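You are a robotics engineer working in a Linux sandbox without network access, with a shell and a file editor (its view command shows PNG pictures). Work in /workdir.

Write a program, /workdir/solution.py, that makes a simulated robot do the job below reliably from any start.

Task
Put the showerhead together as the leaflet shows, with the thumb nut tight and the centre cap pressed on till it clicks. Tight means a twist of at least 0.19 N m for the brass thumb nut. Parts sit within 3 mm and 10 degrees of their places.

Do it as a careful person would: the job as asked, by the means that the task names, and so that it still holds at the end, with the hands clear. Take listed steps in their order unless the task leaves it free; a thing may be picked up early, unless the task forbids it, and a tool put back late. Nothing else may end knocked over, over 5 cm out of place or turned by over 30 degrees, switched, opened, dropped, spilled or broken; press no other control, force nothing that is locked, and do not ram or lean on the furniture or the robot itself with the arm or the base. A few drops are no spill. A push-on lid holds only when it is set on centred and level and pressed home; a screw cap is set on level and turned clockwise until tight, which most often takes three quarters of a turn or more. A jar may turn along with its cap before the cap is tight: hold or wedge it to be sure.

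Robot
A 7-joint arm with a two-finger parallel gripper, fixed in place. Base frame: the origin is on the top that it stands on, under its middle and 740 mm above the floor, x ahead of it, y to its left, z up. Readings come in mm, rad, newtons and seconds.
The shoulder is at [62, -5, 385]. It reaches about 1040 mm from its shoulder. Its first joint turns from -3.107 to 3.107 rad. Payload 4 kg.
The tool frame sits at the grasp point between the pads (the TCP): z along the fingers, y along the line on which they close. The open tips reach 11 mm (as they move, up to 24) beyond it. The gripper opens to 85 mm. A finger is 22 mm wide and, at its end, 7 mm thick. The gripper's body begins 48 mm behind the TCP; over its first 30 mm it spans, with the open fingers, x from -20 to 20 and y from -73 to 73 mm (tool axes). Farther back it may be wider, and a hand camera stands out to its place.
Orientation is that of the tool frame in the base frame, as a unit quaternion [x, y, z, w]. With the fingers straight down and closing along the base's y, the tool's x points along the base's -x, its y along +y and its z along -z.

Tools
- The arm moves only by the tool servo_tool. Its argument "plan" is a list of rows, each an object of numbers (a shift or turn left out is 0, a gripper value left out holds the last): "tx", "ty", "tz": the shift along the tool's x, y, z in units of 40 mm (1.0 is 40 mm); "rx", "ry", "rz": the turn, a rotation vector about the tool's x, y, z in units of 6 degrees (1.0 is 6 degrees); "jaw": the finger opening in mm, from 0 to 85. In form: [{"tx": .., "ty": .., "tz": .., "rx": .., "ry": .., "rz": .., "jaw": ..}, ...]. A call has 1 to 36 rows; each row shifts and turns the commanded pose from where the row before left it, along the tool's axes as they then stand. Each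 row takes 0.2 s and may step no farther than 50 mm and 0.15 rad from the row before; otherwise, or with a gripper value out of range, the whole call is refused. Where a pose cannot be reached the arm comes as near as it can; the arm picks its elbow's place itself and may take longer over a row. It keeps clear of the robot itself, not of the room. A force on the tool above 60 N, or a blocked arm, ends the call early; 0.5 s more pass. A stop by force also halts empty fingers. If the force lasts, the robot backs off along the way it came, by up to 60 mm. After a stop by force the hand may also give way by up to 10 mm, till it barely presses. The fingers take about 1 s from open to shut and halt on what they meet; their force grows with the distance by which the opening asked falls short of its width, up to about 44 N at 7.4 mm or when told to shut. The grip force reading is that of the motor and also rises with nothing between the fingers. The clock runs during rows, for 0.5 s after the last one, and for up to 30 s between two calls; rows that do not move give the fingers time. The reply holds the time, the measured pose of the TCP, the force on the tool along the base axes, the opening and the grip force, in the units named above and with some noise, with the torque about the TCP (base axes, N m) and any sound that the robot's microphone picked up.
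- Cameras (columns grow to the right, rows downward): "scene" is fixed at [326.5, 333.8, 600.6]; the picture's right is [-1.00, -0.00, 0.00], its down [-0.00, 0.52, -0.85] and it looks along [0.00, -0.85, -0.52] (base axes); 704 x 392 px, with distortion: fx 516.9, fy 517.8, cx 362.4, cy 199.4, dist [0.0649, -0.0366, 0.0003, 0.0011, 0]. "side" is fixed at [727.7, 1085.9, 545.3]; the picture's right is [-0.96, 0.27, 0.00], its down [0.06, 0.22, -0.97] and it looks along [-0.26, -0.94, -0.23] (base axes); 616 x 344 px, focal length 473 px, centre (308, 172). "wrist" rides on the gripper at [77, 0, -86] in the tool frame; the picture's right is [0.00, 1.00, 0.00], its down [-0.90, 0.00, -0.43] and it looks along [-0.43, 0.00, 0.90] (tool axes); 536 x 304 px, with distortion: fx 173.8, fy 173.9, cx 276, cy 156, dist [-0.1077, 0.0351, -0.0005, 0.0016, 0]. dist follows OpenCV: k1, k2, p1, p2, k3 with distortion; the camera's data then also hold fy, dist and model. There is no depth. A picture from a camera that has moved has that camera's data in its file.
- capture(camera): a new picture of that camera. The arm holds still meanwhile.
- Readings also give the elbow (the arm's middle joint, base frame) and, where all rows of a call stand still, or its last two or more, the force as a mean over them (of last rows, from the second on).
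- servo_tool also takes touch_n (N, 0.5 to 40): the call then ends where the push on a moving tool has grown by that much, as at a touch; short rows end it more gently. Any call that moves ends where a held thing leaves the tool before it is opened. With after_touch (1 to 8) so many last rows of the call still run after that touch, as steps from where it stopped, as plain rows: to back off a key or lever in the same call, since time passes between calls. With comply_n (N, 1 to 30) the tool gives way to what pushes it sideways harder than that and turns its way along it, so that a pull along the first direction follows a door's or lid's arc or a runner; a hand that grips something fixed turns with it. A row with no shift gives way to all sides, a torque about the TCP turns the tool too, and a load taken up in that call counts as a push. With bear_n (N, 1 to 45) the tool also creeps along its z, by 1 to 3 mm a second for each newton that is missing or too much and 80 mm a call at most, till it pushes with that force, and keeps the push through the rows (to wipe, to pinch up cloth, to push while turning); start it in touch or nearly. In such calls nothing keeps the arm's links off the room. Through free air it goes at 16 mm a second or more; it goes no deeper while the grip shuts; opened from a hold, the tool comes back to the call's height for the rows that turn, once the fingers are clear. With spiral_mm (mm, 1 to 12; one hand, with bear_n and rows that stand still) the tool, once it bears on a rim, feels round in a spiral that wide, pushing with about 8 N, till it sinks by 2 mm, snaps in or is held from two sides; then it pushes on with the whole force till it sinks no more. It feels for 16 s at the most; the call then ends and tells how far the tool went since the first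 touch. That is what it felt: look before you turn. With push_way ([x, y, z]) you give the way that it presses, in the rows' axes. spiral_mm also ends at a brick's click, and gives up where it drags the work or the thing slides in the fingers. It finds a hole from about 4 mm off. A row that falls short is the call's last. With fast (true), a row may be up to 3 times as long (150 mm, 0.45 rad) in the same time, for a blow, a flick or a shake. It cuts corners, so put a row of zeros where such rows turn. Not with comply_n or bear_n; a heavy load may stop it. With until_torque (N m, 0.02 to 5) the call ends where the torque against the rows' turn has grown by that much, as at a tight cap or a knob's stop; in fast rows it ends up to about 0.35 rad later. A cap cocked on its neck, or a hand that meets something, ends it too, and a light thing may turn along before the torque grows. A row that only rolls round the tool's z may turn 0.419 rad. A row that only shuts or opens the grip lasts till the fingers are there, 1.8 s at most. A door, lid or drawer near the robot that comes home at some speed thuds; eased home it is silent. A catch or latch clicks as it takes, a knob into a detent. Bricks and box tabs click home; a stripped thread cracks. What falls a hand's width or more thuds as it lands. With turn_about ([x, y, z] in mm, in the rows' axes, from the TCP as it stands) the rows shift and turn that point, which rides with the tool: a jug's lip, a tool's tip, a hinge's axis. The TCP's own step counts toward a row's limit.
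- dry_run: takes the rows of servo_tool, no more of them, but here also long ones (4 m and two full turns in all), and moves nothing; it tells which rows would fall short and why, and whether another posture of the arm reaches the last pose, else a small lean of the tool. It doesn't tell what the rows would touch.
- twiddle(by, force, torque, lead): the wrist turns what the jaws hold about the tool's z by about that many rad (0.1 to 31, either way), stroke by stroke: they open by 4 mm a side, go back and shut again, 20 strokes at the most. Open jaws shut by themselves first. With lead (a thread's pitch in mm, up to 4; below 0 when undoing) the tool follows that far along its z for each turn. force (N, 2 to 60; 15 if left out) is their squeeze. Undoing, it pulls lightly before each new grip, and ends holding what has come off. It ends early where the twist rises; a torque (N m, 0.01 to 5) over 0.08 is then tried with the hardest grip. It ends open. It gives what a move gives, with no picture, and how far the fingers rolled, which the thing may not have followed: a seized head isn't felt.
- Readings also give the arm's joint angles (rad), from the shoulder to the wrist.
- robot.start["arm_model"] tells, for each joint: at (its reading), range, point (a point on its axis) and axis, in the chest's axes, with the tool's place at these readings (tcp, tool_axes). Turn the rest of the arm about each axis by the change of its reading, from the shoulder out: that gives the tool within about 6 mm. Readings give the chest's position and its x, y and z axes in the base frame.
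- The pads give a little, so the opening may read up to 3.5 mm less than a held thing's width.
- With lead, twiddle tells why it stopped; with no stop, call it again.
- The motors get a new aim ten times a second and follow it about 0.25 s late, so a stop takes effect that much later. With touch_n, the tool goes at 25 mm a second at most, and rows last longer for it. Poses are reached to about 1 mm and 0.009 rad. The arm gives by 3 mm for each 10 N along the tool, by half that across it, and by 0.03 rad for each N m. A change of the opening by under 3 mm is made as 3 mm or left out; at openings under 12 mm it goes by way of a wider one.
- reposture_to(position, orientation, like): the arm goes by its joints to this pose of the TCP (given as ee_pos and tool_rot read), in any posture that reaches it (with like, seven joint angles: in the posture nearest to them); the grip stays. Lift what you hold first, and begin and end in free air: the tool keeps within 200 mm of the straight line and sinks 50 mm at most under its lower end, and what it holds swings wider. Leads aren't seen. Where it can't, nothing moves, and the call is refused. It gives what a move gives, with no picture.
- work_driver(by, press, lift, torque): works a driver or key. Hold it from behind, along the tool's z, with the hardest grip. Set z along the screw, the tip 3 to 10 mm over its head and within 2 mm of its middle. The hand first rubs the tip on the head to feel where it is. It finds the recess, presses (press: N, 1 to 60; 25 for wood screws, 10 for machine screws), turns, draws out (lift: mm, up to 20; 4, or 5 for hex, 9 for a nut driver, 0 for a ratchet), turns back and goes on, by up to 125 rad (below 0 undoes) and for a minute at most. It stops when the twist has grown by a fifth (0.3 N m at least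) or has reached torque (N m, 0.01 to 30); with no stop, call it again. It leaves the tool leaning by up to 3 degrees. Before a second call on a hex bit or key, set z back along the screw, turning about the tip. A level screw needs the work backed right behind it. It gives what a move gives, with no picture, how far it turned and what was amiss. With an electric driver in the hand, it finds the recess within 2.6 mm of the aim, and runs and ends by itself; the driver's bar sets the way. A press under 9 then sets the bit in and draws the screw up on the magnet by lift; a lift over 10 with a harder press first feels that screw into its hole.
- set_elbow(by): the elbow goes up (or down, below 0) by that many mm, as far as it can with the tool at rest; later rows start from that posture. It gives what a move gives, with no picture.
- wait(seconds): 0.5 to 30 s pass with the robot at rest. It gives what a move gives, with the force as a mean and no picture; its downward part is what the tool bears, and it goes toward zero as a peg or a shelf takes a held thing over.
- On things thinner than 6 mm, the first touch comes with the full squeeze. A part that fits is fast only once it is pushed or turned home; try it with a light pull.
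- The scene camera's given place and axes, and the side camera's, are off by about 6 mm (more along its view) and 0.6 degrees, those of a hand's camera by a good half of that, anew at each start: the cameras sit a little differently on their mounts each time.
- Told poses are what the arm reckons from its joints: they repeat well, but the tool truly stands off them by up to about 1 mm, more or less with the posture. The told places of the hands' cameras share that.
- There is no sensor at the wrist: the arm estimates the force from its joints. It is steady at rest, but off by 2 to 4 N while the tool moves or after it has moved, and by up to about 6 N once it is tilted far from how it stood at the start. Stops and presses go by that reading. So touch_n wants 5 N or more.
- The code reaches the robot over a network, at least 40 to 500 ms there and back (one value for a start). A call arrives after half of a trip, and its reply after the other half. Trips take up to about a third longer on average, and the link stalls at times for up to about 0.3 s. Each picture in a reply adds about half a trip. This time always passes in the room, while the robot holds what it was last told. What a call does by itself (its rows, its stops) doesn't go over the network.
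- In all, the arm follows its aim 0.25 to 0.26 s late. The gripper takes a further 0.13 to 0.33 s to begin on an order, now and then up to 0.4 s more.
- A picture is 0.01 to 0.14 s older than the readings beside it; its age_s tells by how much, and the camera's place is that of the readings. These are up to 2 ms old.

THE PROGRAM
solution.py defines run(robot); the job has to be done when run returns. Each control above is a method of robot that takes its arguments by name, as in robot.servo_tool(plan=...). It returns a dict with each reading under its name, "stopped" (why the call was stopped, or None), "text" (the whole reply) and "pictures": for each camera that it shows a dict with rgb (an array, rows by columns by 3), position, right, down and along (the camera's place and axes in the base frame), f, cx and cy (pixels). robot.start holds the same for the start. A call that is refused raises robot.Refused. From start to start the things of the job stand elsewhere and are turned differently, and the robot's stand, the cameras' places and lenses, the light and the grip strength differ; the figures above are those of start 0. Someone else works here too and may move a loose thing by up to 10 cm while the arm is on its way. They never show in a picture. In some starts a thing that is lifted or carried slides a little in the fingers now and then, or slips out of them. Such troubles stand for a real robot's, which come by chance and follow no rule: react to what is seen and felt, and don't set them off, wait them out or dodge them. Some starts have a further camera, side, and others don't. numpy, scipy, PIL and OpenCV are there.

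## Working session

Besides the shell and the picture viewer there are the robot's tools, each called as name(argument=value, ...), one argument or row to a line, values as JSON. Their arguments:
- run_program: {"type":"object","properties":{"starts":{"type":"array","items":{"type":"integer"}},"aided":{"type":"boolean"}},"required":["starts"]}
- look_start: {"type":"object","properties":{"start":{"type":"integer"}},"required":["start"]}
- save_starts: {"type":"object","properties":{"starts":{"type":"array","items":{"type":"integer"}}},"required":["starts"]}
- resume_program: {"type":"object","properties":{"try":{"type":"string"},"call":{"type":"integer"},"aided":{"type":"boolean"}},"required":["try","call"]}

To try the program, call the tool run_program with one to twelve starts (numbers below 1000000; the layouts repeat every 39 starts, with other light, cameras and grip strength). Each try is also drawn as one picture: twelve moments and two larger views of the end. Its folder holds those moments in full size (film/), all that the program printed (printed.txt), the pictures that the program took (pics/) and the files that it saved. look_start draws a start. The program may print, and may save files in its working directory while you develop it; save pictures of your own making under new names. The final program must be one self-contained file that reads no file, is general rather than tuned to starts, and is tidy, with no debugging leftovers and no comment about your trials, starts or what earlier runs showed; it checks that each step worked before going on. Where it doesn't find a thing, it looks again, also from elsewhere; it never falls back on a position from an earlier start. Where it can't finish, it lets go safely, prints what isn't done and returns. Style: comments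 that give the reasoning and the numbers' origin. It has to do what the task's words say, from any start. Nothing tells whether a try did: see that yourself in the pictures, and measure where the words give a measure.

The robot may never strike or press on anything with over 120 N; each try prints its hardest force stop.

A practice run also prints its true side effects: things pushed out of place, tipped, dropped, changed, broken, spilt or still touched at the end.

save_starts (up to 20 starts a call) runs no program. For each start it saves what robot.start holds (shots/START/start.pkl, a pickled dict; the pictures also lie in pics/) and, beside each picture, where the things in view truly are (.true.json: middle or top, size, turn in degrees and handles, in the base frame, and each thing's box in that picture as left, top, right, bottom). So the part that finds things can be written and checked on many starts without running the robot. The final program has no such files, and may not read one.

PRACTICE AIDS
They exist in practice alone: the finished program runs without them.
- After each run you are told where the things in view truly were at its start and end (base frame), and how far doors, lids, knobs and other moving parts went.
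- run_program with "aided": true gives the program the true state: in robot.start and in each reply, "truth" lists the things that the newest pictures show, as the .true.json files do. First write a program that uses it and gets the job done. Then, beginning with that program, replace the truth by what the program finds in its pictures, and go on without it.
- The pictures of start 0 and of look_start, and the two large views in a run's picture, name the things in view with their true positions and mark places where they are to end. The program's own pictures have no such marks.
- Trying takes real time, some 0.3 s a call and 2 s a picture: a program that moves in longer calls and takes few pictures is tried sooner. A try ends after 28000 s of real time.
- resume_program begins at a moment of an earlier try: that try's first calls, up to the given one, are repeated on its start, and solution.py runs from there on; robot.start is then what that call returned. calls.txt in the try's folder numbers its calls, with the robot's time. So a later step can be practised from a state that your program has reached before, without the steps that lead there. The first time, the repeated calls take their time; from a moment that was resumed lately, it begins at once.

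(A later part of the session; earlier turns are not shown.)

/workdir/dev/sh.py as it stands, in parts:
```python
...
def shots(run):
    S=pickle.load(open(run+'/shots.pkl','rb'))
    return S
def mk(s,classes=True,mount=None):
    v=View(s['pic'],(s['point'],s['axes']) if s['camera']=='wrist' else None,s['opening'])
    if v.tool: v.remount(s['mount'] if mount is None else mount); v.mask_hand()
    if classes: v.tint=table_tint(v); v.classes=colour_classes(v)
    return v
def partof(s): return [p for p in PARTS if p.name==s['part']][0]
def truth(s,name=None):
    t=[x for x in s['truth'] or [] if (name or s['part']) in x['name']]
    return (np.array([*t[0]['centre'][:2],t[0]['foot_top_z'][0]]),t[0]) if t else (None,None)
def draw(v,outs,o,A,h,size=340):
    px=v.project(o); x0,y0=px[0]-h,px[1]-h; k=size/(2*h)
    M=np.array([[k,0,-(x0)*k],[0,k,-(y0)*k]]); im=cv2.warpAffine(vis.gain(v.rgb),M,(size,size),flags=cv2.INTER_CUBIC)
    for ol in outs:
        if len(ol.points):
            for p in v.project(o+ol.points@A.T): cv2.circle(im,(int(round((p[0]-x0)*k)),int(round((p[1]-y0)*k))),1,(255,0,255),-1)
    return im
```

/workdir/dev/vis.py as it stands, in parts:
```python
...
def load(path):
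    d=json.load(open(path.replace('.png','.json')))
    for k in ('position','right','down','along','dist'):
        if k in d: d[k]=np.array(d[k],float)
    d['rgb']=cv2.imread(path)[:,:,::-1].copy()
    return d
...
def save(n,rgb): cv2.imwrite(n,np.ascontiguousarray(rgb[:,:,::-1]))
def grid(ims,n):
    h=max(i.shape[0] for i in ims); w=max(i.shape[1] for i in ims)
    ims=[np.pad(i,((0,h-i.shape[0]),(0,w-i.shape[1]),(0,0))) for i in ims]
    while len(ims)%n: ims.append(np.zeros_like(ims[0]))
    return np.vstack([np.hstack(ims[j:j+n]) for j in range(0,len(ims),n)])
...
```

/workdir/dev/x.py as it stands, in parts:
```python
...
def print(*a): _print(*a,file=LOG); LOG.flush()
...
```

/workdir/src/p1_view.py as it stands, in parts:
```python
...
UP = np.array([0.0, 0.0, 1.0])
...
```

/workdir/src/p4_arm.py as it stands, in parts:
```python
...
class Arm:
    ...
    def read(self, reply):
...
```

```bash
cd /workdir && cat dev/trace.py dev/b.sh dev/f.sh dev/sh.py dev/t7.py dev/t8.py dev/t1.py; python3 dev/lay.py | head -60
```

```text
# ---------------- development tracing
import pickle, traceback, functools
np.set_printoptions(precision=2, suppress=True, linewidth=220)
LOG = open('log.txt', 'w')
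DEPTH = [0]
SHOTS = []
CTX = {'part': None, 'stack': [], 'job': None}
def log(*a):
    print(' ' * DEPTH[0] + ' '.join(str(x) for x in a), file=LOG); LOG.flush()
def brief(x):
    if isinstance(x, Part): return x.name
    if isinstance(x, View): return 'view'
    if isinstance(x, Pose): return f'P({x.point},{math.degrees(wrap(x.yaw)):.0f},{math.degrees(x.lean):.0f})'
    if isinstance(x, Fit): return f'Fit({x.values},{x.share:.2f},{x.error:.2f})'
    if isinstance(x, (list, tuple)): return '[' + ','.join(brief(y) for y in x[:6]) + ']'
    if isinstance(x, (float, np.floating)): return f'{x:.2f}'
    if callable(x): return 'fn'
    return str(x)
def traced(f, name, args=True):
    @functools.wraps(f)
    def g(*a, **k):
        shown = [x for x in a if not isinstance(x, (Job, Arm))]
        if name == 'fit': CTX['part'] = a[1]
        if isinstance(a[0], Job): CTX['job'] = a[0]
        if args: log('>', name, *map(brief, shown), k or '')
        DEPTH[0] += 1; CTX['stack'].append(name)
        try:
            r = f(*a, **k)
        except Exception as e:
            DEPTH[0] -= 1; CTX['stack'].pop(); log('! ', name, repr(e)); raise
        DEPTH[0] -= 1; CTX['stack'].pop()
        if r is not None: log('<', name, brief(r))
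        return r
    return g
for n, f in list(vars(Job).items()):
    if callable(f) and n not in ('__init__', 'guesses', 'off_body', 'seat_of', 'look_at', 'limiter_offset'):
        setattr(Job, n, traced(f, n, n not in ('spot', 'foot_height', 'placing_yaw')))
for n in ('fit_part', 'choose_grip', 'quarter_heading'):
    globals()[n] = traced(globals()[n], n, False)
class Spy:
    def __init__(s, r): s.r = r; s.start = r.start; s.Refused = r.Refused; s.n = 0; s.last = r.start
    def __getattr__(s, name):
        def call(**k):
            l = getattr(s.r, name)(**k); s.n += 1
            if name == 'capture':
                job, part = CTX['job'], CTX['part']
                t = [x for x in l.get('truth') or [] if part and part.name in x['name']]
                pic = l['pictures'][k['camera']]
                SHOTS.append(dict(call=s.n, camera=k['camera'], part=part and part.name, stack=list(CTX['stack']), truth=l.get('truth'),
                    pic={a: b for a, b in pic.items()}, point=job.arm.point, axes=job.arm.axes, opening=job.arm.opening, mount=job.arm.mount,
                    origin=job.origin, yaw=job.yaw, hold=job.hold and tuple(job.hold[1:])))
                msg = ''
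                if t:
                    t = t[0]; foot = np.array([*t['centre'][:2], t['foot_top_z'][0]])
                    msg = f"truth {foot} yaw {t['yaw']} tilt {t['tilt']}" + (f' inhand {(foot - job.arm.point) @ job.arm.axes - job.hold.foot}' if job.hold else '')
                log(f'#{s.n} shot{len(SHOTS) - 1}', k['camera'], msg)
            elif 'ee_pos' in l:
                s.last = l
                extra = [x for x in l['text'].split('\n') if x.split(':')[0] not in ('time', 'ee_pos', 'tool_rot', 'wrist_force', 'wrist_torque', 'gripper_width', 'gripper_force', 'joint angles', 'elbow', "joints allow a turn about the tool's z of", 'chest position', 'chest axes', 'mean force')]
                o = {a: b for a, b in k.items() if a not in ('plan', 'push_way')}; extra = [x.split('; the commanded')[0].replace('the force on the tool changed by as much as was asked', 'touch') for x in extra]
                log(f"#{s.n} t{l['time']:.0f} {name[:5]}{len(k.get('plan', []))}", np.array(l['ee_pos']), 'F', np.array(l['wrist_force']), 'Tz', l['wrist_torque'][2], 'w', l['gripper_width'], 'g', l['gripper_force'], f"J3 {l['joint angles'][2]:.2f} J7 {l['joint angles'][6]:.2f} e{l['elbow'][2]:.0f}", o or '', extra or '')
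            return l
        return call
_run = run
def run(robot):
    try:
        _run(Spy(robot))
    except Exception:
        log(traceback.format_exc()); raise
    finally:
        pickle.dump(SHOTS, open('shots.pkl', 'wb'))
cd /workdir; cat src/p*.py dev/trace.py "$@" > solution.py; python3 -c "import ast;ast.parse(open('solution.py').read())"; python3 -m pyflakes solution.py 2>/dev/null
# usage: f.sh run from-pattern nlines
grep -v "< spot \[\]" /workdir/runs/$1/log.txt | sed -n "/$2/,\$p" | head -${3:-60} | sed -E 's/ +/ /g; s/\[ /[/g' | cut -c1-${4:-200}
exec(open('/workdir/dev/lib.py').read())
def shots(run):
    S=pickle.load(open(run+'/shots.pkl','rb'))
    return S
def mk(s,classes=True,mount=None):
    v=View(s['pic'],(s['point'],s['axes']) if s['camera']=='wrist' else None,s['opening'])
    if v.tool: v.remount(s['mount'] if mount is None else mount); v.mask_hand()
    if classes: v.tint=table_tint(v); v.classes=colour_classes(v)
    return v
def partof(s): return [p for p in PARTS if p.name==s['part']][0]
def truth(s,name=None):
    t=[x for x in s['truth'] or [] if (name or s['part']) in x['name']]
    return (np.array([*t[0]['centre'][:2],t[0]['foot_top_z'][0]]),t[0]) if t else (None,None)
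def draw(v,outs,o,A,h,size=340):
    px=v.project(o); x0,y0=px[0]-h,px[1]-h; k=size/(2*h)
    M=np.array([[k,0,-(x0)*k],[0,k,-(y0)*k]]); im=cv2.warpAffine(vis.gain(v.rgb),M,(size,size),flags=cv2.INTER_CUBIC)
    for ol in outs:
        if len(ol.points):
            for p in v.project(o+ol.points@A.T): cv2.circle(im,(int(round((p[0]-x0)*k)),int(round((p[1]-y0)*k))),1,(255,0,255),-1)
    return im
exec(open('/workdir/dev/sh.py').read())
tiles=[]
for s in shots(sys.argv[1]):
    if s['stack'][-1:]==['see_held']:
        v=mk(s,False); p=partof(s); e=s['point']+s['axes']@s['hold'][0]
        tiles.append(draw(v,part_outlines(p,v.position-e),e+UP*0,np.eye(3),p.radius*1.5+14))
vis.save('dev/a.png',vis.grid(tiles,4))
exec(open('/workdir/dev/sh.py').read())
for run in sys.argv[1:]:
    S=shots(run); print(run,S[-1]['origin'],round(math.degrees(S[-1]['yaw']),2),S[-1]['mount'][:3],np.degrees(S[-1]['mount'][3:]))
    row={}
    for s in S:
        if s['camera']!='wrist' or not s['part']: continue
        p=partof(s); T,t=truth(s)
        if T is None: continue
        kind='held' if s['stack'][-1:]==['see_held'] else 'near' if s['stack'][-1:]==['pick'] else 'low' if s['stack'][-1:]==['locate'] and s['point'][2]<200 else None
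        if not kind: continue
        v=mk(s,False); f=fit_part([v],p,T,[5,5,.01]); g=fit_part([v],p,f.values,[5,5,8],(2,2))
        yaw=math.atan2(s['axes'][0,1],-s['axes'][1,1]); e=(f.values-T)@turn(UP*yaw)
        row.setdefault(p.name[-6:].rjust(6),[]).append(f"{kind[0]}{math.degrees(wrap(yaw-azimuth(T))):4.0f}:{e[0]:4.1f},{e[1]:4.1f} z{g.values[2]-T[2]:4.1f} s{f.share:.2f}")
    for k,r in row.items(): print('  ',k,' | '.join(r[:4]))
exec(open('/workdir/dev/lib.py').read())
tiles=[]; bodies={}
for i in range(39):
    t0=time.time()
    v=mkview(f'shots/{i}/pics/000_scene.png'); tr=json.load(open(f'shots/{i}/pics/000_scene.true.json'))['things']
    s=''
    for part,t in list(zip(PARTS,tr))[5:6]:
        f=spot_part(v,part,ARM_AXIS,950)
        d=[np.linalg.norm(p[:2]-t['centre'][:2]) for _,p in f]
        s+=' | '+' '.join(f"{sc:.2f}{'' if dd<35 else 'X'}" for (sc,_),dd in zip(f,d))
    b=spot_body(v,ARM_AXIS,950)
    print(i,s,'B',[(round(sc,2),int(p[0]),int(p[1]),round(math.degrees(y))) for sc,p,y in b[:2]],round(time.time()-t0,1))
    if b:
        sc,p,y=b[0]; bodies[i]=(p,y)
        tiles.append(vis.plane(vis.load(f'shots/{i}/pics/000_scene.png'),p+73*heading(y),heading(y),heading(y+math.pi/2),150,60,1.5))
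vis.save('dev/a.png',vis.grid(tiles,7)); pickle.dump(bodies,open('dev/bodies.pkl','wb'))
<class 'dict'> (array([ 210., -430.,   12.]), 3.3161256313323975)
 0 B r 455 az  -71 rel  -99 | lim r540 sea r575 rot r457 cha r309 mat r653 pla r731 nut r257 cap r334
 1 B r 524 az  -55 rel -115 | lim r770 sea r643 rot r589 cha r422 mat r719 pla r796 nut r407 cap r382
 2 B r 589 az  -74 rel  -96 | lim r491 sea r726 rot r395 cha r462 mat r759 pla r798 nut r509 cap r397
 3 B r 527 az  -60 rel -110 | lim r570 sea r634 rot r748 cha r258 mat r701 pla r770 nut r387 cap r477
 4 B r 533 az  -60 rel -110 | L r 630 B( -19, 278) | lim r428 sea r672 rot r696 cha r481 mat r749 pla r827 nut r394 cap r318
 5 B r 535 az  -60 rel -110 | L r 612 B( -93, 275) | lim r734 sea r715 rot r630(-76,54) cha r414 mat r791 pla r867 nut r394 cap r548
 6 B r 438 az  -63 rel -102 | L r 630 B( 136, 245) | lim r388 sea r545 rot r411 cha r278 mat r616 pla r688 nut r316 cap r452
 7 B r 560 az  -70 rel -100 | lim r365 sea r720 rot r636 cha r395 mat r797 pla r875 nut r438 cap r322
 8 B r 522 az  -54 rel -116 | lim r720 sea r652 rot r739 cha r409 mat r725 pla r799 nut r391 cap r362
 9 B r 429 az  -56 rel -114 | L r 492 B(-151, 261) | lim r271 sea r598 rot r499(-129,95) cha r182 mat r663 pla r730 nut r306 cap r351
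10 B r 533 az  -60 rel -110 | L r 682 B( -32, 251) | lim r609 sea r649 rot r481 cha r401 mat r727 pla r804(-277,134) nut r367 cap r405
11 B r 424 az  -78 rel  -92 | L r 655 B(  79, 241) | lim r407 sea r618(-76,123) rot r547 cha r275 mat r657 pla r701 nut r542(46,108) cap r336
12 B r 529 az  -22 rel -103 | L r 726 B(  89, 246) | lim r431 sea r669 rot r615 cha r621(45,124) mat r745 pla r822 nut r459 cap r499(242,67)
13 B r 542 az   24 rel   31 | lim r689 sea r457 rot r458 cha r865 mat r422 pla r399 nut r641 cap r629
14 B r 561 az   11 rel -136 | lim r424 sea r686 rot r547 cha r553 mat r738 pla r794 nut r554 cap r487
15 B r 502 az  -67 rel -103 | L r 587 B( -72, 231) | lim r385 sea r626 rot r545 cha r401(172,104) mat r705 pla r783 nut r349 cap r583(-72,78)
16 B r 418 az  -65 rel -105 | L r 565 B(  28, 217) | lim r635 sea r583(-95,98) rot r643 cha r299 mat r651(-173,100) pla r720(-251,102) nut r290 cap r268
17 B r 524 az  -61 rel -109 | lim r691 sea r657 rot r409 cha r285 mat r735 pla r812 nut r360 cap r514
18 B r 545 az  -77 rel  -93 | lim r528 sea r668 rot r545 cha r397 mat r725 pla r784 nut r301 cap r458
19 B r 417 az  -56 rel -114 | L r 525 B(  26, 275) | lim r648 sea r588(-126,132) rot r790 cha r365 mat r636 pla r690 nut r297 cap r478
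20 B r 472 az  -66 rel -104 | L r 643 B( -35, 297) | lim r508 sea r600 rot r541(14,120) cha r334 mat r675(-167,125) pla r752(-241,96) nut r374 cap r255
21 B r 393 az  -15 rel -110 | L r 552 B(  37, 240) | lim r494 sea r518 rot r513(-13,80) cha r207 mat r591 pla r666 nut r272 cap r310
22 B r 479 az  -74 rel  -96 | L r 649 B(  15, 290) | lim r582 sea r675(-133,142) rot r373 cha r415(201,132) mat r738 pla r804 nut r378 cap r309
23 B r 521 az  -56 rel -114 | lim r602 sea r673 rot r400 cha r257 mat r742 pla r812 nut r335 cap r332
24 B r 396 az   62 rel  -97 | L r 516 B( -63, 228) | lim r490 sea r542(-124,69) rot r796 cha r258 mat r606(-201,60) pla r673(-279,53) nut r463 cap r391
25 B r 523 az  -73 rel  -97 | lim r826 sea r658 rot r490 cha r349 mat r725 pla r796 nut r427 cap r446
26 B r 575 az  -69 rel -101 | lim r600 sea r666 rot r538 cha r430 mat r739 pla r812 nut r277 cap r432
27 B r 445 az  -61 rel -109 | L r 487 B(-150, 233) | lim r342 sea r602 rot r307 cha r256 mat r680 pla r757 nut r287 cap r255
28 B r 439 az  -67 rel -103 | L r 648 B( 124, 228) | lim r357 sea r539 rot r366 cha r271 mat r616 pla r693 nut r530(92,76) cap r509(137,47)
29 B r 383 az  -66 rel -104 | lim r490 sea r577 rot r472 cha r379 mat r644 pla r713 nut r269 cap r294
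30 B r 517 az   73 rel   27 | lim r661 sea r415 rot r464 cha r565 mat r354 pla r301 nut r800 cap r792
31 B r 527 az  -60 rel -110 | lim r387 sea r649 rot r651 cha r403 mat r693 pla r743 nut r551 cap r388
32 B r 568 az  -70 rel -100 | L r 687 B( -19, 209) | lim r425 sea r720(-122,89) rot r554 cha r431 mat r772(-197,109) pla r828(-272,128) nut r334 cap r469
33 B r 545 az  -75 rel  -95 | L r 683 B( -67, 215) | lim r646 sea r697(-155,90) rot r734 cha r566 mat r764(-230,67) pla r834(-305,44) nut r386 cap r434
34 B r 427 az   21 rel -146 | lim r528 sea r535 rot r795 cha r356 mat r598 pla r665 nut r477 cap r252
35 B r 549 az  -75 rel  -95 | lim r430 sea r706 rot r541 cha r459 mat r784 pla r862 nut r430 cap r389
36 B r 480 az  -76 rel  -94 | L r 656 B(  65, 186) | lim r833(-282,68) sea r637(-61,93) rot r363 cha r498 mat r707(-138,77) pla r778(-214,62) nut r393 cap r509(319,-4)
37 B r 514 az  -19 rel   74 | L r 301 B( 243, 162) | lim r358 sea r389(117,106) rot r747 cha r520 mat r318(47,141) pla r252 nut r654 cap r664(359,-77)
38 B r 519 az  -71 rel  -99 | L r 644 B( -53, 267) | lim r383 sea r712(-185,108) rot r507 cha r388 mat r786(-262,91) pla r860(-337,74) nut r319 cap r497(153,69)
```

View /workdir/start0/pics/000_scene.png

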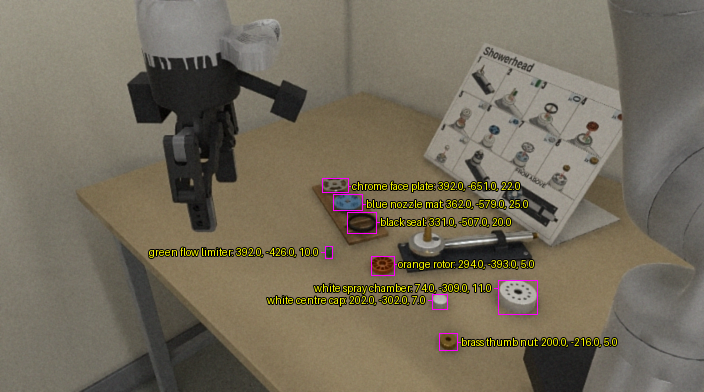

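```bash
cd /workdir && cat runs/020_start0/printed.txt; sh dev/f.sh 020_start0 "> fit flow" 150 170
```

```text
The showerhead is put together.
> fit flow limiter 
 > pick flow limiter [] 
 > locate flow limiter 
 < spot [[0.78,[392.5 -447.5 13.3]],[0.67,[392.5 -432.5 13.3]]]
 < spot [[0.83,[392.5 -430. 13.3]],[0.31,[395. -417.5 13.3]]]
 < spot [[0.29,[380. -465. 13.3]]]
 < spot [[0.79,[390. -425. 13.3]]]
 #15 t25 servo4 [158.2 -441.4 290.2] F [1.2 1.2 -1.1] Tz -0.07 w 85.3 g 0.1 J3 -0.06 J7 1.67 e763 
 #16 t27 servo10 [407.1 -448.2 289.5] F [0.9 0.9 -0.5] Tz -0.15 w 85.3 g 0.0 J3 0.23 J7 0.11 e704 
 #17 shot7 wrist truth [392. -426. 0.] yaw 19.0 tilt 0
 < spot [[0.73,[391. -425.5 13.3]]]
 #18 t29 servo4 [382.2 -414.6 149.2] F [0.2 0.1 0.1] Tz -0.12 w 85.3 g 0.0 J3 0.19 J7 0.15 e677 
 #19 shot8 wrist truth [392. -426. 0.] yaw 19.0 tilt 0
 < spot [[0.95,[391.5 -425. 13.3]]]
 < fit_part Fit([392.15 -425.55 -0. ],0.68,0.18)
 < locate [[392.15 -425.55 -0. ],[view,view]]
 < choose_grip P([392.15 -425.55 31.39],-50,0)
 #20 t30 servo1 [392. -425.3 149.8] F [0.3 1. -0.3] Tz -0.06 w 25.2 g 0.2 J3 0.18 J7 0.18 e670 
 #21 t31 servo2 [392.5 -426.1 76.3] F [0.3 0.6 0.8] Tz -0.1 w 25.2 g 0.0 J3 0.16 J7 0.20 e628 
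 #22 shot9 wrist truth [413. -484. 0.] yaw 17.0 tilt 0
 < fit_part Fit([392.15 -425.55 -0. ],0.00,9.00)
 ! pick Miss('the flow limiter is no longer where it was')
 > let_go 
 #23 t33 servo3 [392.1 -425.7 149.9] F [0.8 1.2 -1.2] Tz -0.19 w 25.2 g 0.2 J3 0.18 J7 0.18 e670 
 > pick flow limiter [] 
 > locate flow limiter 
 < spot [[0.78,[392.5 -447.5 13.3]],[0.67,[392.5 -432.5 13.3]]]
 < spot [[0.83,[392.5 -430. 13.3]],[0.31,[395. -417.5 13.3]]]
 < spot [[0.29,[380. -465. 13.3]]]
 < spot [[0.79,[390. -425. 13.3]]]
 #24 t34 servo4 [391.2 -425.2 289.6] F [0.3 2.3 -0.7] Tz -0.14 w 25.2 g 0.1 J3 0.22 J7 0.14 e722 
 #25 t36 servo1 [407.1 -449.1 289.1] F [0.5 1. -0.6] Tz -0.21 w 84.8 g 0.0 J3 0.23 J7 0.11 e704 
 #26 shot10 wrist truth [425. -519. 0.] yaw 18.0 tilt 0
 < spot [[0.74,[424. -517. 13.3]]]
 #27 t38 servo4 [415.7 -506.3 149. ] F [0.3 0.8 -0.3] Tz -0.11 w 84.8 g 0.1 J3 0.21 J7 0.13 e618 
 #28 shot11 wrist truth [425. -519. 0.] yaw 18.0 tilt 0
 < spot [[0.96,[424.5 -518. 13.3]]]
 < fit_part Fit([424.96 -518.25 -0. ],0.70,0.28)
 < locate [[424.96 -518.25 -0. ],[view,view]]
 < choose_grip P([424.96 -518.25 31.39],-55,0)
 #29 t39 servo1 [424.8 -518.7 149.3] F [0. 0.8 -0.3] Tz -0.08 w 26.0 g 0.0 J3 0.21 J7 0.12 e605 
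 #30 t40 servo2 [425. -518.7 76.3] F [0.7 0.6 -0.4] Tz 0.02 w 26.0 g 0.0 J3 0.20 J7 0.13 e566 
 #31 shot12 wrist truth [425. -519. 0.] yaw 18.0 tilt 0
 < fit_part Fit([425.11 -518.55 -0. ],0.77,0.34)
 #32 t41 servo2 [426.9 -521.2 57.2] F [0.9 1.9 0.2] Tz 0.01 w 26.0 g 0.1 J3 0.20 J7 0.13 e552 
 #33 t43 servo6 [427.1 -521.8 30.8] F [0.2 0.7 0.9] Tz -0.12 w 26.0 g 0.0 J3 0.19 J7 0.13 e535 {'touch_n': 8.0} 
 #34 t44 servo1 [426.9 -521.4 31.3] F [0. 0.9 0.5] Tz -0.04 w 26.0 g 0.0 J3 0.19 J7 0.13 e535 
 #35 t46 servo3 [426.9 -521.5 31.3] F [-0.1 0.9 0.5] Tz -0.04 w 12.7 g 43.6 J3 0.19 J7 0.13 e535 
 > see_held 
 #36 shot13 wrist truth [425. -519. 0.] yaw 18.0 tilt 0 inhand [0.39 0.18 -0. ]
 < fit_part Fit([425.3 -518.65 -0. ],0.75,0.54)
 < see_held [[-3.22 -0.26 31.3 ],0.75]
 #37 t47 servo3 [427.1 -521.6 51.3] F [0.7 1.4 -1.2] Tz -0.1 w 12.7 g 44.0 J3 0.20 J7 0.13 e548 
 > bring 
 < placing_yaw 3.32
 #38 t48 servo2 [426.3 -521.4 126.7] F [1.2 0.6 -0.8] Tz -0.07 w 12.7 g 43.7 J3 0.21 J7 0.12 e592 
 #39 t52 servo16 [260.9 -445. 126.2] F [2. -0.4 -0.3] Tz -0.16 w 12.7 g 44.3 J3 0.65 J7 -1.23 e657 
 > see_held 
 #40 shot14 wrist truth [264. -445. 94.] yaw -97.0 tilt 0 inhand [0.51 -0.47 0.9 ]
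 < fit_part Fit([262.3 -442.77 94.9 ],0.48,0.73)
 < see_held [[-1.72 2.02 31.3 ],0.48]
 #41 t53 servo2 [192.7 -426.9 125.6] F [1.7 1.2 0. ] Tz -0.18 w 12.7 g 43.3 J3 0.63 J7 -1.06 e677 
 < bring 3.32
 > lower 3.32 
 #42 t57 servo18 [192.9 -427.3 64.3] F [1.2 1. 0.6] Tz -0.03 w 12.7 g 43.7 J3 0.53 J7 -0.98 e639 {'touch_n': 8.0} ['stopped in row 18: touch']
 < foot_height 33.00
 < foot_height 33.00
 > release 
 #43 t59 servo3 [192.8 -427.2 64.3] F [1. 1.3 -0.1] Tz -0.04 w 22.4 g 0.0 J3 0.53 J7 -0.98 e639 
 #44 t60 servo3 [192.9 -426.8 79.1] F [1. 2.6 -2.4] Tz -0.04 w 22.4 g 0.0 J3 0.55 J7 -1.00 e649 
 #45 t61 servo2 [193.1 -426.6 124.9] F [0.2 0.5 -0.1] Tz -0.09 w 22.4 g 0.0 J3 0.63 J7 -1.06 e676 
 > feel_top flow limiter 
 #46 t66 servo25 [189.6 -427. 124.6] F [-0.2 1.3 0.7] Tz -0.12 w 0.0 g 32.3 J3 -0.19 J7 1.24 e697 
 #47 t70 servo16 [190.7 -427.1 73.7] F [-0.2 1.7 2. ] Tz -0.12 w 0.0 g 34.4 J3 -0.15 J7 1.22 e665 {'touch_n': 10.0} ['stopped in row 16: touch']
 #48 t71 servo3 [189.9 -426.6 135.4] F [0. 0.5 -0.7] Tz -0.07 w 0.0 g 31.5 J3 -0.20 J7 1.24 e703 
 < feel_top 49.56
> fit seal 
 > pick seal [] 
 > locate seal 
 < spot [[0.36,[332.5 -530. 21.6]]]
 < spot [[0.54,[332.5 -510. 21.6]]]
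 < spot [[0.33,[330. -507.5 21.6]]]
 #49 t74 servo4 [189.5 -426.5 290. ] F [0.1 1.9 -1.4] Tz -0.17 w 0.0 g 31.9 J3 -0.27 J7 1.32 e763 
 #50 t76 servo10 [342.9 -531. 290.8] F [-0.8 1.8 -0.4] Tz -0.06 w 85.3 g 0.1 J3 0.07 J7 0.04 e681 
 #51 shot15 wrist truth [331. -507. 16.] yaw 113.0 tilt 0
 < spot [[0.38,[331. -505.5 21.6]]]
 #52 t78 servo4 [323.9 -493.6 150.9] F [0.5 1.9 0.4] Tz -0.21 w 85.3 g 0.1 J3 0.04 J7 0.04 e662 
 #53 shot16 wrist truth [331. -507. 16.] yaw 113.0 tilt 0
 < spot [[0.76,[331.5 -506.5 21.6]]]
 < fit_part Fit([331.01 -503.35 0. ],0.35,0.63)
 < fit_part Fit([331.12 -506.31 16. ],0.91,0.26)
 < locate [[331.12 -506.31 16. ],[view,view]]
 < choose_grip P([331.12 -506.31 40.76],-100,0)
 #54 t80 servo6 [330.7 -505.8 150.2] F [0.7 0.1 -0.9] Tz -0.05 w 24.4 g 0.1 J3 0.22 J7 -0.50 e650 
 #55 t81 servo2 [330.7 -505.9 86.4] F [0.3 1.1 -0.4] Tz -0.16 w 24.4 g 0.1 J3 0.21 J7 -0.49 e616 
 #56 shot17 wrist truth [331. -507. 16.] yaw 113.0 tilt 0
 < fit_part Fit([331.15 -506.25 16. ],0.61,0.25)
 #57 t82 servo2 [330.8 -506.5 57.1] F [0.5 0.6 0.2] Tz -0.16 w 24.4 g 0.0 J3 0.20 J7 -0.48 e597 
 #58 t84 servo4 [330.6 -506.4 42. ] F [-0.2 0.8 2.1] Tz -0.24 w 24.4 g 0.7 J3 0.19 J7 -0.48 e587 {'touch_n': 8.0} 
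 #59 t84 servo1 [331. -506.8 40.6] F [0.7 -0.1 2.5] Tz -0.16 w 23.9 g 0.1 J3 0.19 J7 -0.48 e586 
 #60 t86 servo3 [330.8 -506.1 40.4] F [-0.2 0.4 0.3] Tz 0.02 w 38.8 g 0.1 J3 0.19 J7 -0.48 e586 
 > see_held 
 #61 shot18 wrist truth [331. -506. 16.] yaw 113.0 tilt 0 inhand [0.4 -0.1 -0.2]
 < fit_part Fit([330.8 -504.87 15.8 ],0.49,0.35)
 < see_held [[-1.27 0.3 24.6 ],0.49]
 #62 t87 servo3 [330.8 -506.7 60.5] F [-0.2 1.2 -1.3] Tz -0.01 w 38.8 g 0.2 J3 0.20 J7 -0.48 e600 
 > bring 
 < placing_yaw 6.46
 #63 t88 servo2 [330.2 -505.7 119.9] F [0.8 -0.2 -0.2] Tz -0.08 w 38.8 g 0.2 J3 0.22 J7 -0.49 e635 
 #64 t92 servo15 [230. -491.2 119.5] F [0.7 1.1 0. ] Tz -0.18 w 38.8 g 0.0 J3 -0.29 J7 1.15 e659 
 > see_held 
 #65 shot19 wrist truth [230. -491. 96.] yaw -137.0 tilt 0 inhand [0.59 -0.25 -1.1 ]
 < fit_part Fit([229.64 -490.49 94.9 ],0.65,0.47)
 < see_held [[-0.28 -0.81 24.6 ],0.65]
 #66 t93 servo2 [211.8 -423.2 119.9] F [-1. -0.8 0.8] Tz -0.09 w 38.8 g 0.1 J3 -0.27 J7 1.09 e691 
 < bring 6.46
 > lower 6.46 
 #67 t97 servo17 [212.2 -424. 62.5] F [-0.8 2.3 2.9] Tz -0.22 w 38.8 g 0.0 J3 -0.21 J7 1.06 e653 {'touch_n': 8.0} ['stopped in row 17: touch']
 < foot_height 37.90
 < foot_height 37.90
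 > release 
 #68 t98 servo1 [212.2 -423.8 62.5] F [-0.6 2.3 0.5] Tz -0.23 w 38.8 g 0.0 J3 -0.21 J7 1.06 e653 
 #69 t100 servo3 [212.3 -423.9 63.8] F [-0.4 1.5 3.2] Tz -0.23 w 26.5 g 0.1 J3 -0.22 J7 1.06 e654 
 #70 t101 servo3 [211.7 -423.4 77.4] F [-0.4 1.6 -0.9] Tz -0.03 w 26.5 g 0.2 J3 -0.23 J7 1.07 e663 
 #71 t102 servo2 [211.4 -424. 124.2] F [0.7 0.1 -0.8] Tz -0.12 w 26.5 g 0.0 J3 -0.28 J7 1.10 e693 
 > feel_top seal 
 #72 t103 servo1 [211.4 -423.9 123.8] F [0.8 0.3 -0.7] Tz -0.08 w 47.6 g 0.1 J3 -0.28 J7 1.11 e692 
 #73 t108 servo19 [212.3 -423.1 64.4] F [0.3 0.2 1.2] Tz 0.0 w 47.6 g 0.2 J3 -0.22 J7 1.07 e655 {'touch_n': 10.0} ['stopped in row 18: touch']
 #74 t109 servo3 [210.9 -423.5 134.8] F [0.1 0.5 -1. ] Tz 0.01 w 47.6 g 0.0 J3 -0.29 J7 1.12 e698 
 < feel_top 43.05
> fit rotor 
 > pick rotor [] 
 > locate rotor 
 < spot [[0.89,[292.5 -410. 7. ]]]
 < spot [[0.99,[295. -395. 7.]]]
 < spot [[0.70,[275. -450. 7.]],[0.49,[317.5 -577.5 7. ]],[0.39,[290. -410. 7.]],[0.26,[300. -630. 7.]]]
 < spot [[0.96,[292.5 -392.5 7. ]]]
 #75 t111 servo4 [211. -423.9 289.5] F [1. 0.2 -0.7] Tz 0.01 w 47.6 g 0.0 J3 -0.39 J7 1.23 e758 
 #76 t114 servo10 [306.3 -417. 289.1] F [-1.2 1.6 0.1] Tz -0.02 w 85.3 g 0.0 J3 -0.09 J7 -0.04 e749 
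 #77 shot20 wrist truth [294. -393. 0.] yaw -46.0 tilt 0
 < spot [[0.98,[293.5 -392. 7. ]]]
 #78 t115 servo4 [286.3 -380.8 149.7] F [-0.2 0.8 0.3] Tz -0.11 w 85.3 g 0.1 J3 -0.07 J7 -0.06 e714 
 #79 shot21 wrist truth [294. -393. 0.] yaw -46.0 tilt 0
 < spot [[0.97,[292.5 -393. 7. ]]]
 < fit_part Fit([293.27 -392.25 0. ],1.00,0.22)
 < locate [[293.27 -392.25 0. ],[view,view]]
 < choose_grip P([293.27 -392.25 24.14],5,0)
 #80 t118 servo9 [292.9 -393.6 149.6] F [-0.5 1.9 0.9] Tz -0.14 w 55.2 g 0.1 J3 -0.38 J7 0.78 e699 
 #81 t119 servo3 [293.1 -393. 69. ] F [0.9 0.2 1.3] Tz -0.12 w 55.2 g 0.0 J3 -0.28 J7 0.72 e652 
 #82 shot22 wrist truth [294. -393. 0.] yaw -46.0 tilt 0
```

```bash
cd /workdir && python3 dev/t7.py runs/020_start0 && cat dev/lib.py dev/vis.py
```

```text
import glob,sys,json,pickle,time
sys.path.insert(0,'/workdir/dev')
import vis
exec(''.join(open(f).read() for f in sorted(glob.glob('/workdir/src/p*.py'))))
np.set_printoptions(precision=2,suppress=True,linewidth=200)
CAMR_=np.array([[0,1,0],[-0.9024,0,-0.4311],[-0.4311,0,0.9024]]).T
def mkview(path,opening=85.,tint=None):
    p=vis.load(path)
    tool=None
    if 'wrist' in path:
        Rc=np.array([p['right'],p['down'],p['along']]).T; R=Rc@CAMR_.T; u,_,vt=np.linalg.svd(R); R=u@vt
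        tool=(p['position']-R@np.array([77,0,-86.]),R)
    v=View(p,tool,opening)
    if tool: v.mask_hand()
    v.tint=table_tint(v) if tint is None else tint; v.classes=colour_classes(v)
    return v
import numpy as np, cv2, json, glob, math
def load(path):
    d=json.load(open(path.replace('.png','.json')))
    for k in ('position','right','down','along','dist'):
        if k in d: d[k]=np.array(d[k],float)
    d['rgb']=cv2.imread(path)[:,:,::-1].copy()
    return d
def KD(p):
    return np.array([[p['f'],0,p['cx']],[0,p.get('fy',p['f']),p['cy']],[0,0,1.]]), np.array(p.get('dist',np.zeros(5)),float)
def proj(p,X):
    X=np.asarray(X,float); d=X-p['position']
    z=d@p['along']; x=d@p['right']/z; y=d@p['down']/z
    k1,k2,p1,p2,k3=p.get('dist',np.zeros(5)); r2=x*x+y*y; g=1+r2*(k1+r2*(k2+r2*k3))
    xd=x*g+2*p1*x*y+p2*(r2+2*x*x); yd=y*g+p1*(r2+2*y*y)+2*p2*x*y
    return np.stack([p['f']*xd+p['cx'],p.get('fy',p['f'])*yd+p['cy']],-1)
def ray(p,uv):
    K,D=KD(p); uv=np.asarray(uv,float).reshape(-1,1,2)
    n=cv2.undistortPointsIter(uv,K,D,None,None,(3,50,1e-9)).reshape(-1,2)
    return n[:,:1]*p['right']+n[:,1:]*p['down']+p['along']
def onz(p,uv,z):
    r=ray(p,uv); return p['position']+r*((z-p['position'][2])/r[:,2:])
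def plane(p,o,eu,ev,hu,hv,s):
    """resample picture on the plane o+u*eu+v*ev ; v up"""
    u=np.arange(-hu,hu+1e-9,s); v=np.arange(hv,-hv-1e-9,-s)
    U,V=np.meshgrid(u,v); X=np.array(o,float)+U[...,None]*np.array(eu,float)+V[...,None]*np.array(ev,float)
    m=proj(p,X).astype(np.float32)
    return cv2.remap(p['rgb'],m[...,0],m[...,1],cv2.INTER_CUBIC)
def ortho(p,c,h,s): return plane(p,c,[1,0,0],[0,1,0],h,h,s)
def save(n,rgb): cv2.imwrite(n,np.ascontiguousarray(rgb[:,:,::-1]))
def grid(ims,n):
    h=max(i.shape[0] for i in ims); w=max(i.shape[1] for i in ims)
    ims=[np.pad(i,((0,h-i.shape[0]),(0,w-i.shape[1]),(0,0))) for i in ims]
    while len(ims)%n: ims.append(np.zeros_like(ims[0]))
    return np.vstack([np.hstack(ims[j:j+n]) for j in range(0,len(ims),n)])
def gain(im,g=None):
    g=g or 250/np.percentile(im,99.5)
    return np.clip(im*g,0,255).astype(np.uint8)
```

View /workdir/dev/a.png

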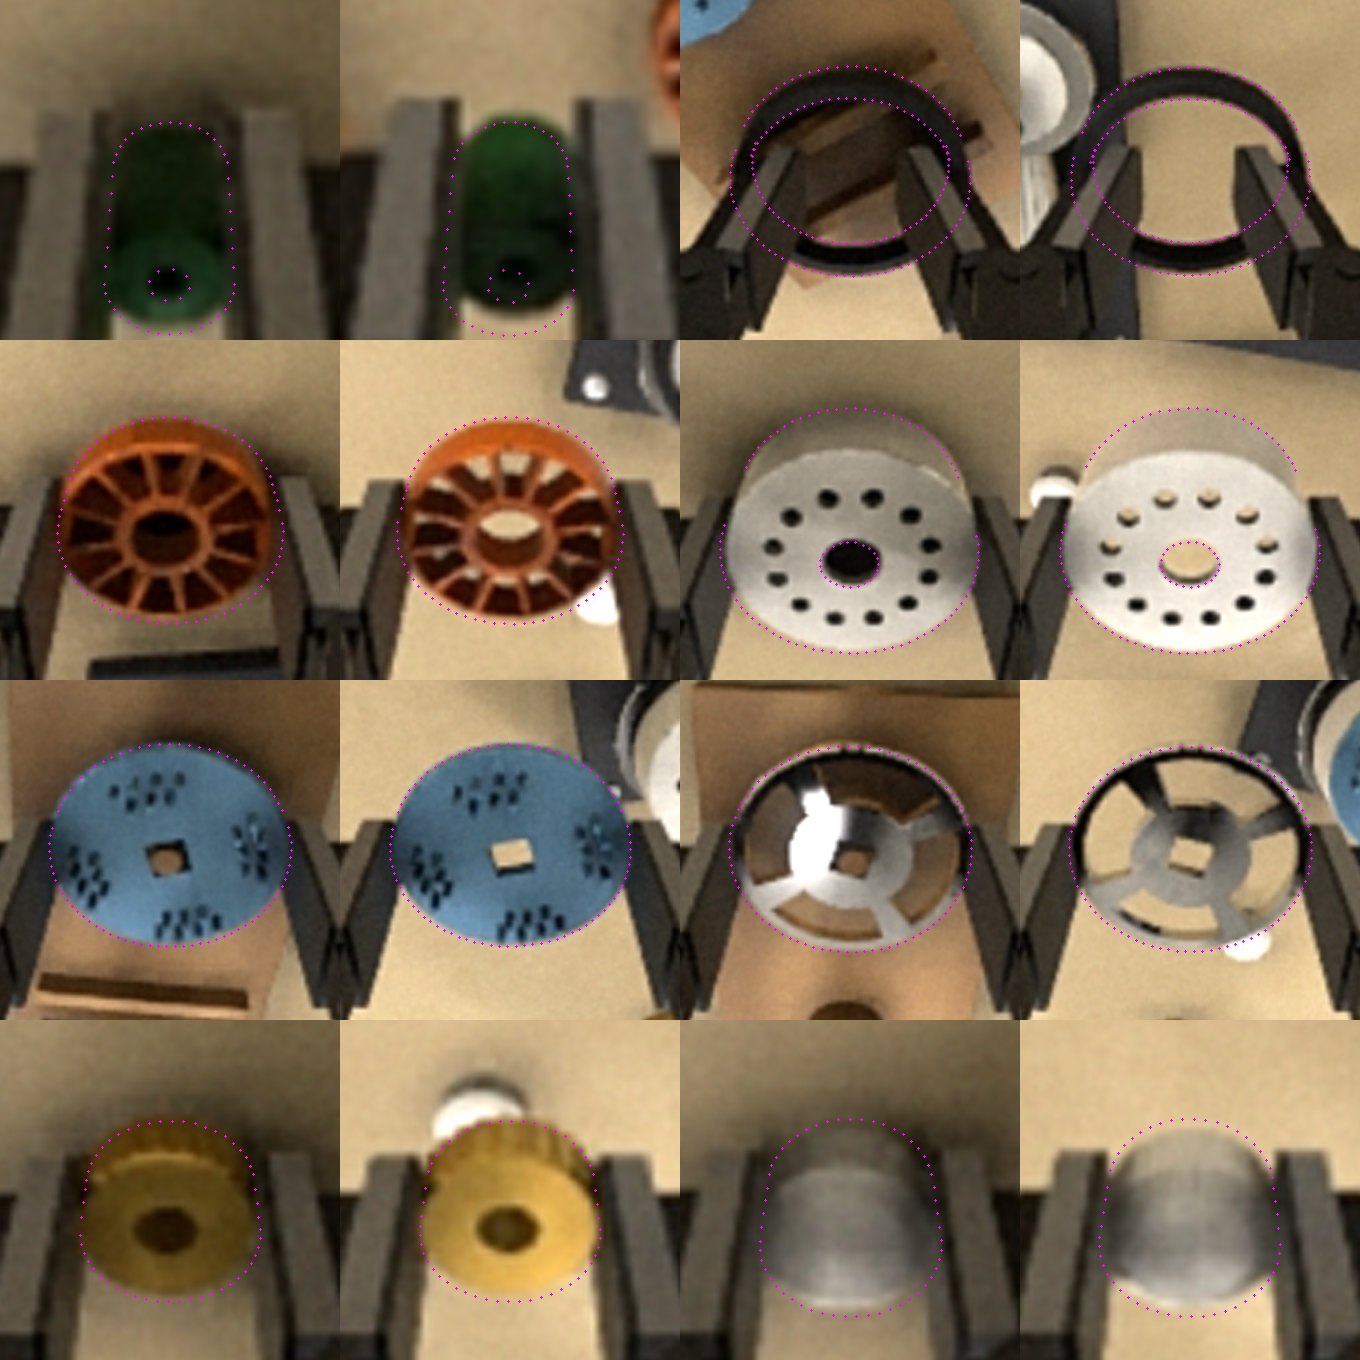

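```bash
cd /workdir && python3 - <<'E'
import json
for i in (0,13):
    for t in json.load(open(f'shots/{i}/pics/000_scene.true.json'))['things']: print({k:v for k,v in t.items() if k!='box'})
E
grep -h "stopped" runs/020_start9/calls.txt | head -3; head -30 runs/020_start9/calls.txt; grep -n "left the tool" -B12 -A6 runs/020_start9/log.txt | sed -E 's/ +/ /g' | cut -c1-260 | head -40
```

```text
{'name': 'green flow limiter', 'centre': [392.0, -426.0, 10.0], 'size': [13.0, 13.0, 19.0], 'yaw': 19.0, 'tilt': 0, 'foot_top_z': [0.0, 19.0]}
{'name': 'black seal', 'centre': [331.0, -507.0, 20.0], 'size': [58.0, 58.0, 8.0], 'yaw': 113.0, 'tilt': 0, 'foot_top_z': [16.0, 24.0]}
{'name': 'orange rotor', 'centre': [294.0, -393.0, 5.0], 'size': [42.0, 42.0, 10.0], 'yaw': -46.0, 'tilt': 0, 'foot_top_z': [0.0, 10.0]}
{'name': 'white spray chamber', 'centre': [74.0, -309.0, 11.0], 'size': [58.0, 58.0, 21.0], 'yaw': 171.0, 'tilt': 0, 'foot_top_z': [0.0, 21.0]}
{'name': 'blue nozzle mat', 'centre': [362.0, -579.0, 25.0], 'size': [57.0, 57.0, 9.0], 'yaw': 133.0, 'tilt': 0, 'foot_top_z': [20.0, 29.0]}
{'name': 'chrome face plate', 'centre': [392.0, -651.0, 22.0], 'size': [58.0, 58.0, 4.0], 'yaw': 98.0, 'tilt': 0, 'foot_top_z': [20.0, 24.0]}
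{'name': 'brass thumb nut', 'centre': [200.0, -216.0, 5.0], 'size': [26.0, 26.0, 10.0], 'yaw': -126.0, 'tilt': 0, 'foot_top_z': [0.0, 10.0]}
{'name': 'white centre cap', 'centre': [202.0, -302.0, 7.0], 'size': [24.0, 24.0, 13.0], 'yaw': -97.0, 'tilt': 0, 'foot_top_z': [0.0, 13.0]}
{'name': 'green flow limiter', 'centre': [737.0, 129.0, 10.0], 'size': [13.0, 13.0, 19.0], 'yaw': -39.0, 'tilt': 0, 'foot_top_z': [0.0, 19.0]}
{'name': 'black seal', 'centre': [383.0, 323.0, 20.0], 'size': [58.0, 58.0, 8.0], 'yaw': -14.0, 'tilt': 0, 'foot_top_z': [16.0, 24.0]}
{'name': 'orange rotor', 'centre': [457.0, 229.0, 5.0], 'size': [42.0, 42.0, 10.0], 'yaw': -60.0, 'tilt': 0, 'foot_top_z': [0.0, 10.0]}
{'name': 'white spray chamber', 'centre': [823.0, 408.0, 11.0], 'size': [58.0, 58.0, 21.0], 'yaw': -22.0, 'tilt': 0, 'foot_top_z': [0.0, 21.0]}
{'name': 'blue nozzle mat', 'centre': [307.0, 342.0, 25.0], 'size': [57.0, 57.0, 9.0], 'yaw': 6.0, 'tilt': 0, 'foot_top_z': [20.0, 29.0]}
{'name': 'chrome face plate', 'centre': [231.0, 361.0, 22.0], 'size': [58.0, 58.0, 4.0], 'yaw': -29.0, 'tilt': 0, 'foot_top_z': [20.0, 24.0]}
{'name': 'brass thumb nut', 'centre': [566.0, 393.0, 5.0], 'size': [26.0, 26.0, 10.0], 'yaw': -119.0, 'tilt': 0, 'foot_top_z': [0.0, 10.0]}
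{'name': 'white centre cap', 'centre': [666.0, 168.0, 7.0], 'size': [24.0, 24.0, 13.0], 'yaw': 131.0, 'tilt': 0, 'foot_top_z': [0.0, 13.0]}
1 7.9 s servo_tool
2 8.0 s capture
3 9.8 s servo_tool
4 9.9 s capture
5 13.1 s servo_tool
6 13.1 s capture
7 14.2 s servo_tool
8 14.2 s capture
9 17.4 s servo_tool
10 17.5 s capture
11 20.8 s servo_tool
12 20.8 s capture
13 21.8 s servo_tool
14 21.9 s capture
15 24.2 s servo_tool
16 27.3 s servo_tool
17 27.4 s capture
18 28.9 s servo_tool
19 29.0 s capture
20 31.4 s servo_tool
21 32.4 s servo_tool
22 32.4 s capture
23 33.4 s servo_tool
24 35.2 s servo_tool
25 36.7 s servo_tool
26 36.8 s capture
27 38.1 s servo_tool
28 39.2 s servo_tool
29 41.1 s servo_tool
30 41.2 s capture
253- < quarter_heading [-0.03,0.89]
254- #123 t174 servo3 [ 440.4 -544.3 51.4] F [ 1.8 0.8 -0.6] Tz -0.07 w 70.4 g 0.1 J3 -0.45 J7 -0.58 e509 
255- #124 t175 servo3 [ 440.9 -544.1 39.5] F [ 0.6 0.3 -0.3] Tz -0.06 w 70.4 g 0.0 J3 -0.44 J7 -0.58 e502 {'touch_n': 8.0} 
256- #125 t177 servo3 [ 440.9 -544.1 39.5] F [ 0.6 0.2 -0.2] Tz -0.06 w 57.1 g 12.0 J3 -0.44 J7 -0.58 e502 
257- > see_held 
258- #126 shot30 wrist truth [ 441. -542. 19.] yaw 177.0 tilt 2 inhand [-1.95 -0.62 1.01]
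259- < fit_part Fit([ 439.74 -543.79 20. ],0.93,0.25)
260- < see_held [[-0.54 1.06 19.5 ],0.93]
261- #127 t179 servo3 [ 440.5 -543.7 59.4] F [ 0.5 -0.3 -0.8] Tz -0.16 w 57.1 g 12.5 J3 -0.44 J7 -0.58 e515 
262- > bring 
263- < placing_yaw 11.47
264- #128 t180 servo2 [ 440.2 -543.8 114.3] F [ 0.4 0.1 -1.2] Tz -0.15 w 57.1 g 11.5 J3 -0.48 J7 -0.58 e545 
265: #129 t181 servo7 [ 367.6 -376.9 115.2] F [0.5 0.6 0.2] Tz -0.08 w 50.8 g 0.0 J3 -0.48 J7 -0.75 e660 ['stopped in row 6: the held thing left the tool']
266: ! bring Miss('the arm was stopped (stopped in row 6: the held thing left the tool; the commanded pose is now the measured one)')
267- > let_go 
268- > release 
269- #130 t183 servo3 [ 368. -376.7 115. ] F [ 1.9 -0.1 -0.5] Tz -0.05 w 60.9 g 0.0 J3 -0.48 J7 -0.75 e660 
270- #131 t184 servo3 [ 367.5 -377.5 130.5] F [ 0.2 0. -0.6] Tz -0.11 w 60.9 g 0.0 J3 -0.50 J7 -0.73 e668 
271- #132 t185 servo1 [ 367.6 -376.9 124.9] F [ 1.8 -0.1 -1.1] Tz -0.09 w 60.9 g 0.1 J3 -0.49 J7 -0.73 e665 
272- #133 t185 servo1 [ 367.8 -377.2 150.2] F [ 0.6 0.2 -0.6] Tz -0.17 w 60.9 g 0.2 J3 -0.52 J7 -0.71 e679 
```

```bash
cd /workdir && cat > dev/t9.py <<'E'
exec(open('/workdir/dev/sh.py').read())
tiles=[]
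want=sys.argv[1]
for run in sys.argv[2:]:
  for s in shots(run):
    if s['camera']=='wrist' and s['part'] and want in s['part'] and s['point'][2]<200:
        T,t=truth(s)
        if T is None: continue
        v=mk(s,False); p=partof(s)
        tiles.append(draw(v,[],T+UP*p.height/2,np.eye(3),p.radius*174/np.linalg.norm(v.position-T)*2.4,200))
vis.save('dev/a.png',vis.grid(tiles,8))
E
python3 dev/t9.py limiter runs/019_start4 runs/020_start0 runs/020_start9 runs/020_start13 runs/020_start14; cp dev/a.png dev/b.png;  python3 dev/t9.py cap runs/019_start4 runs/020_start0; cp dev/a.png dev/c.png; python3 dev/t9.py nut runs/019_start4 runs/020_start0; python3 -c "
import sys; sys.path.insert(0,'dev'); import vis,cv2,numpy as np
cv2.imwrite('dev/a.png',np.vstack([cv2.imread('dev/'+n+'.png') for n in 'bca']))"
```

```text
(no output)
```

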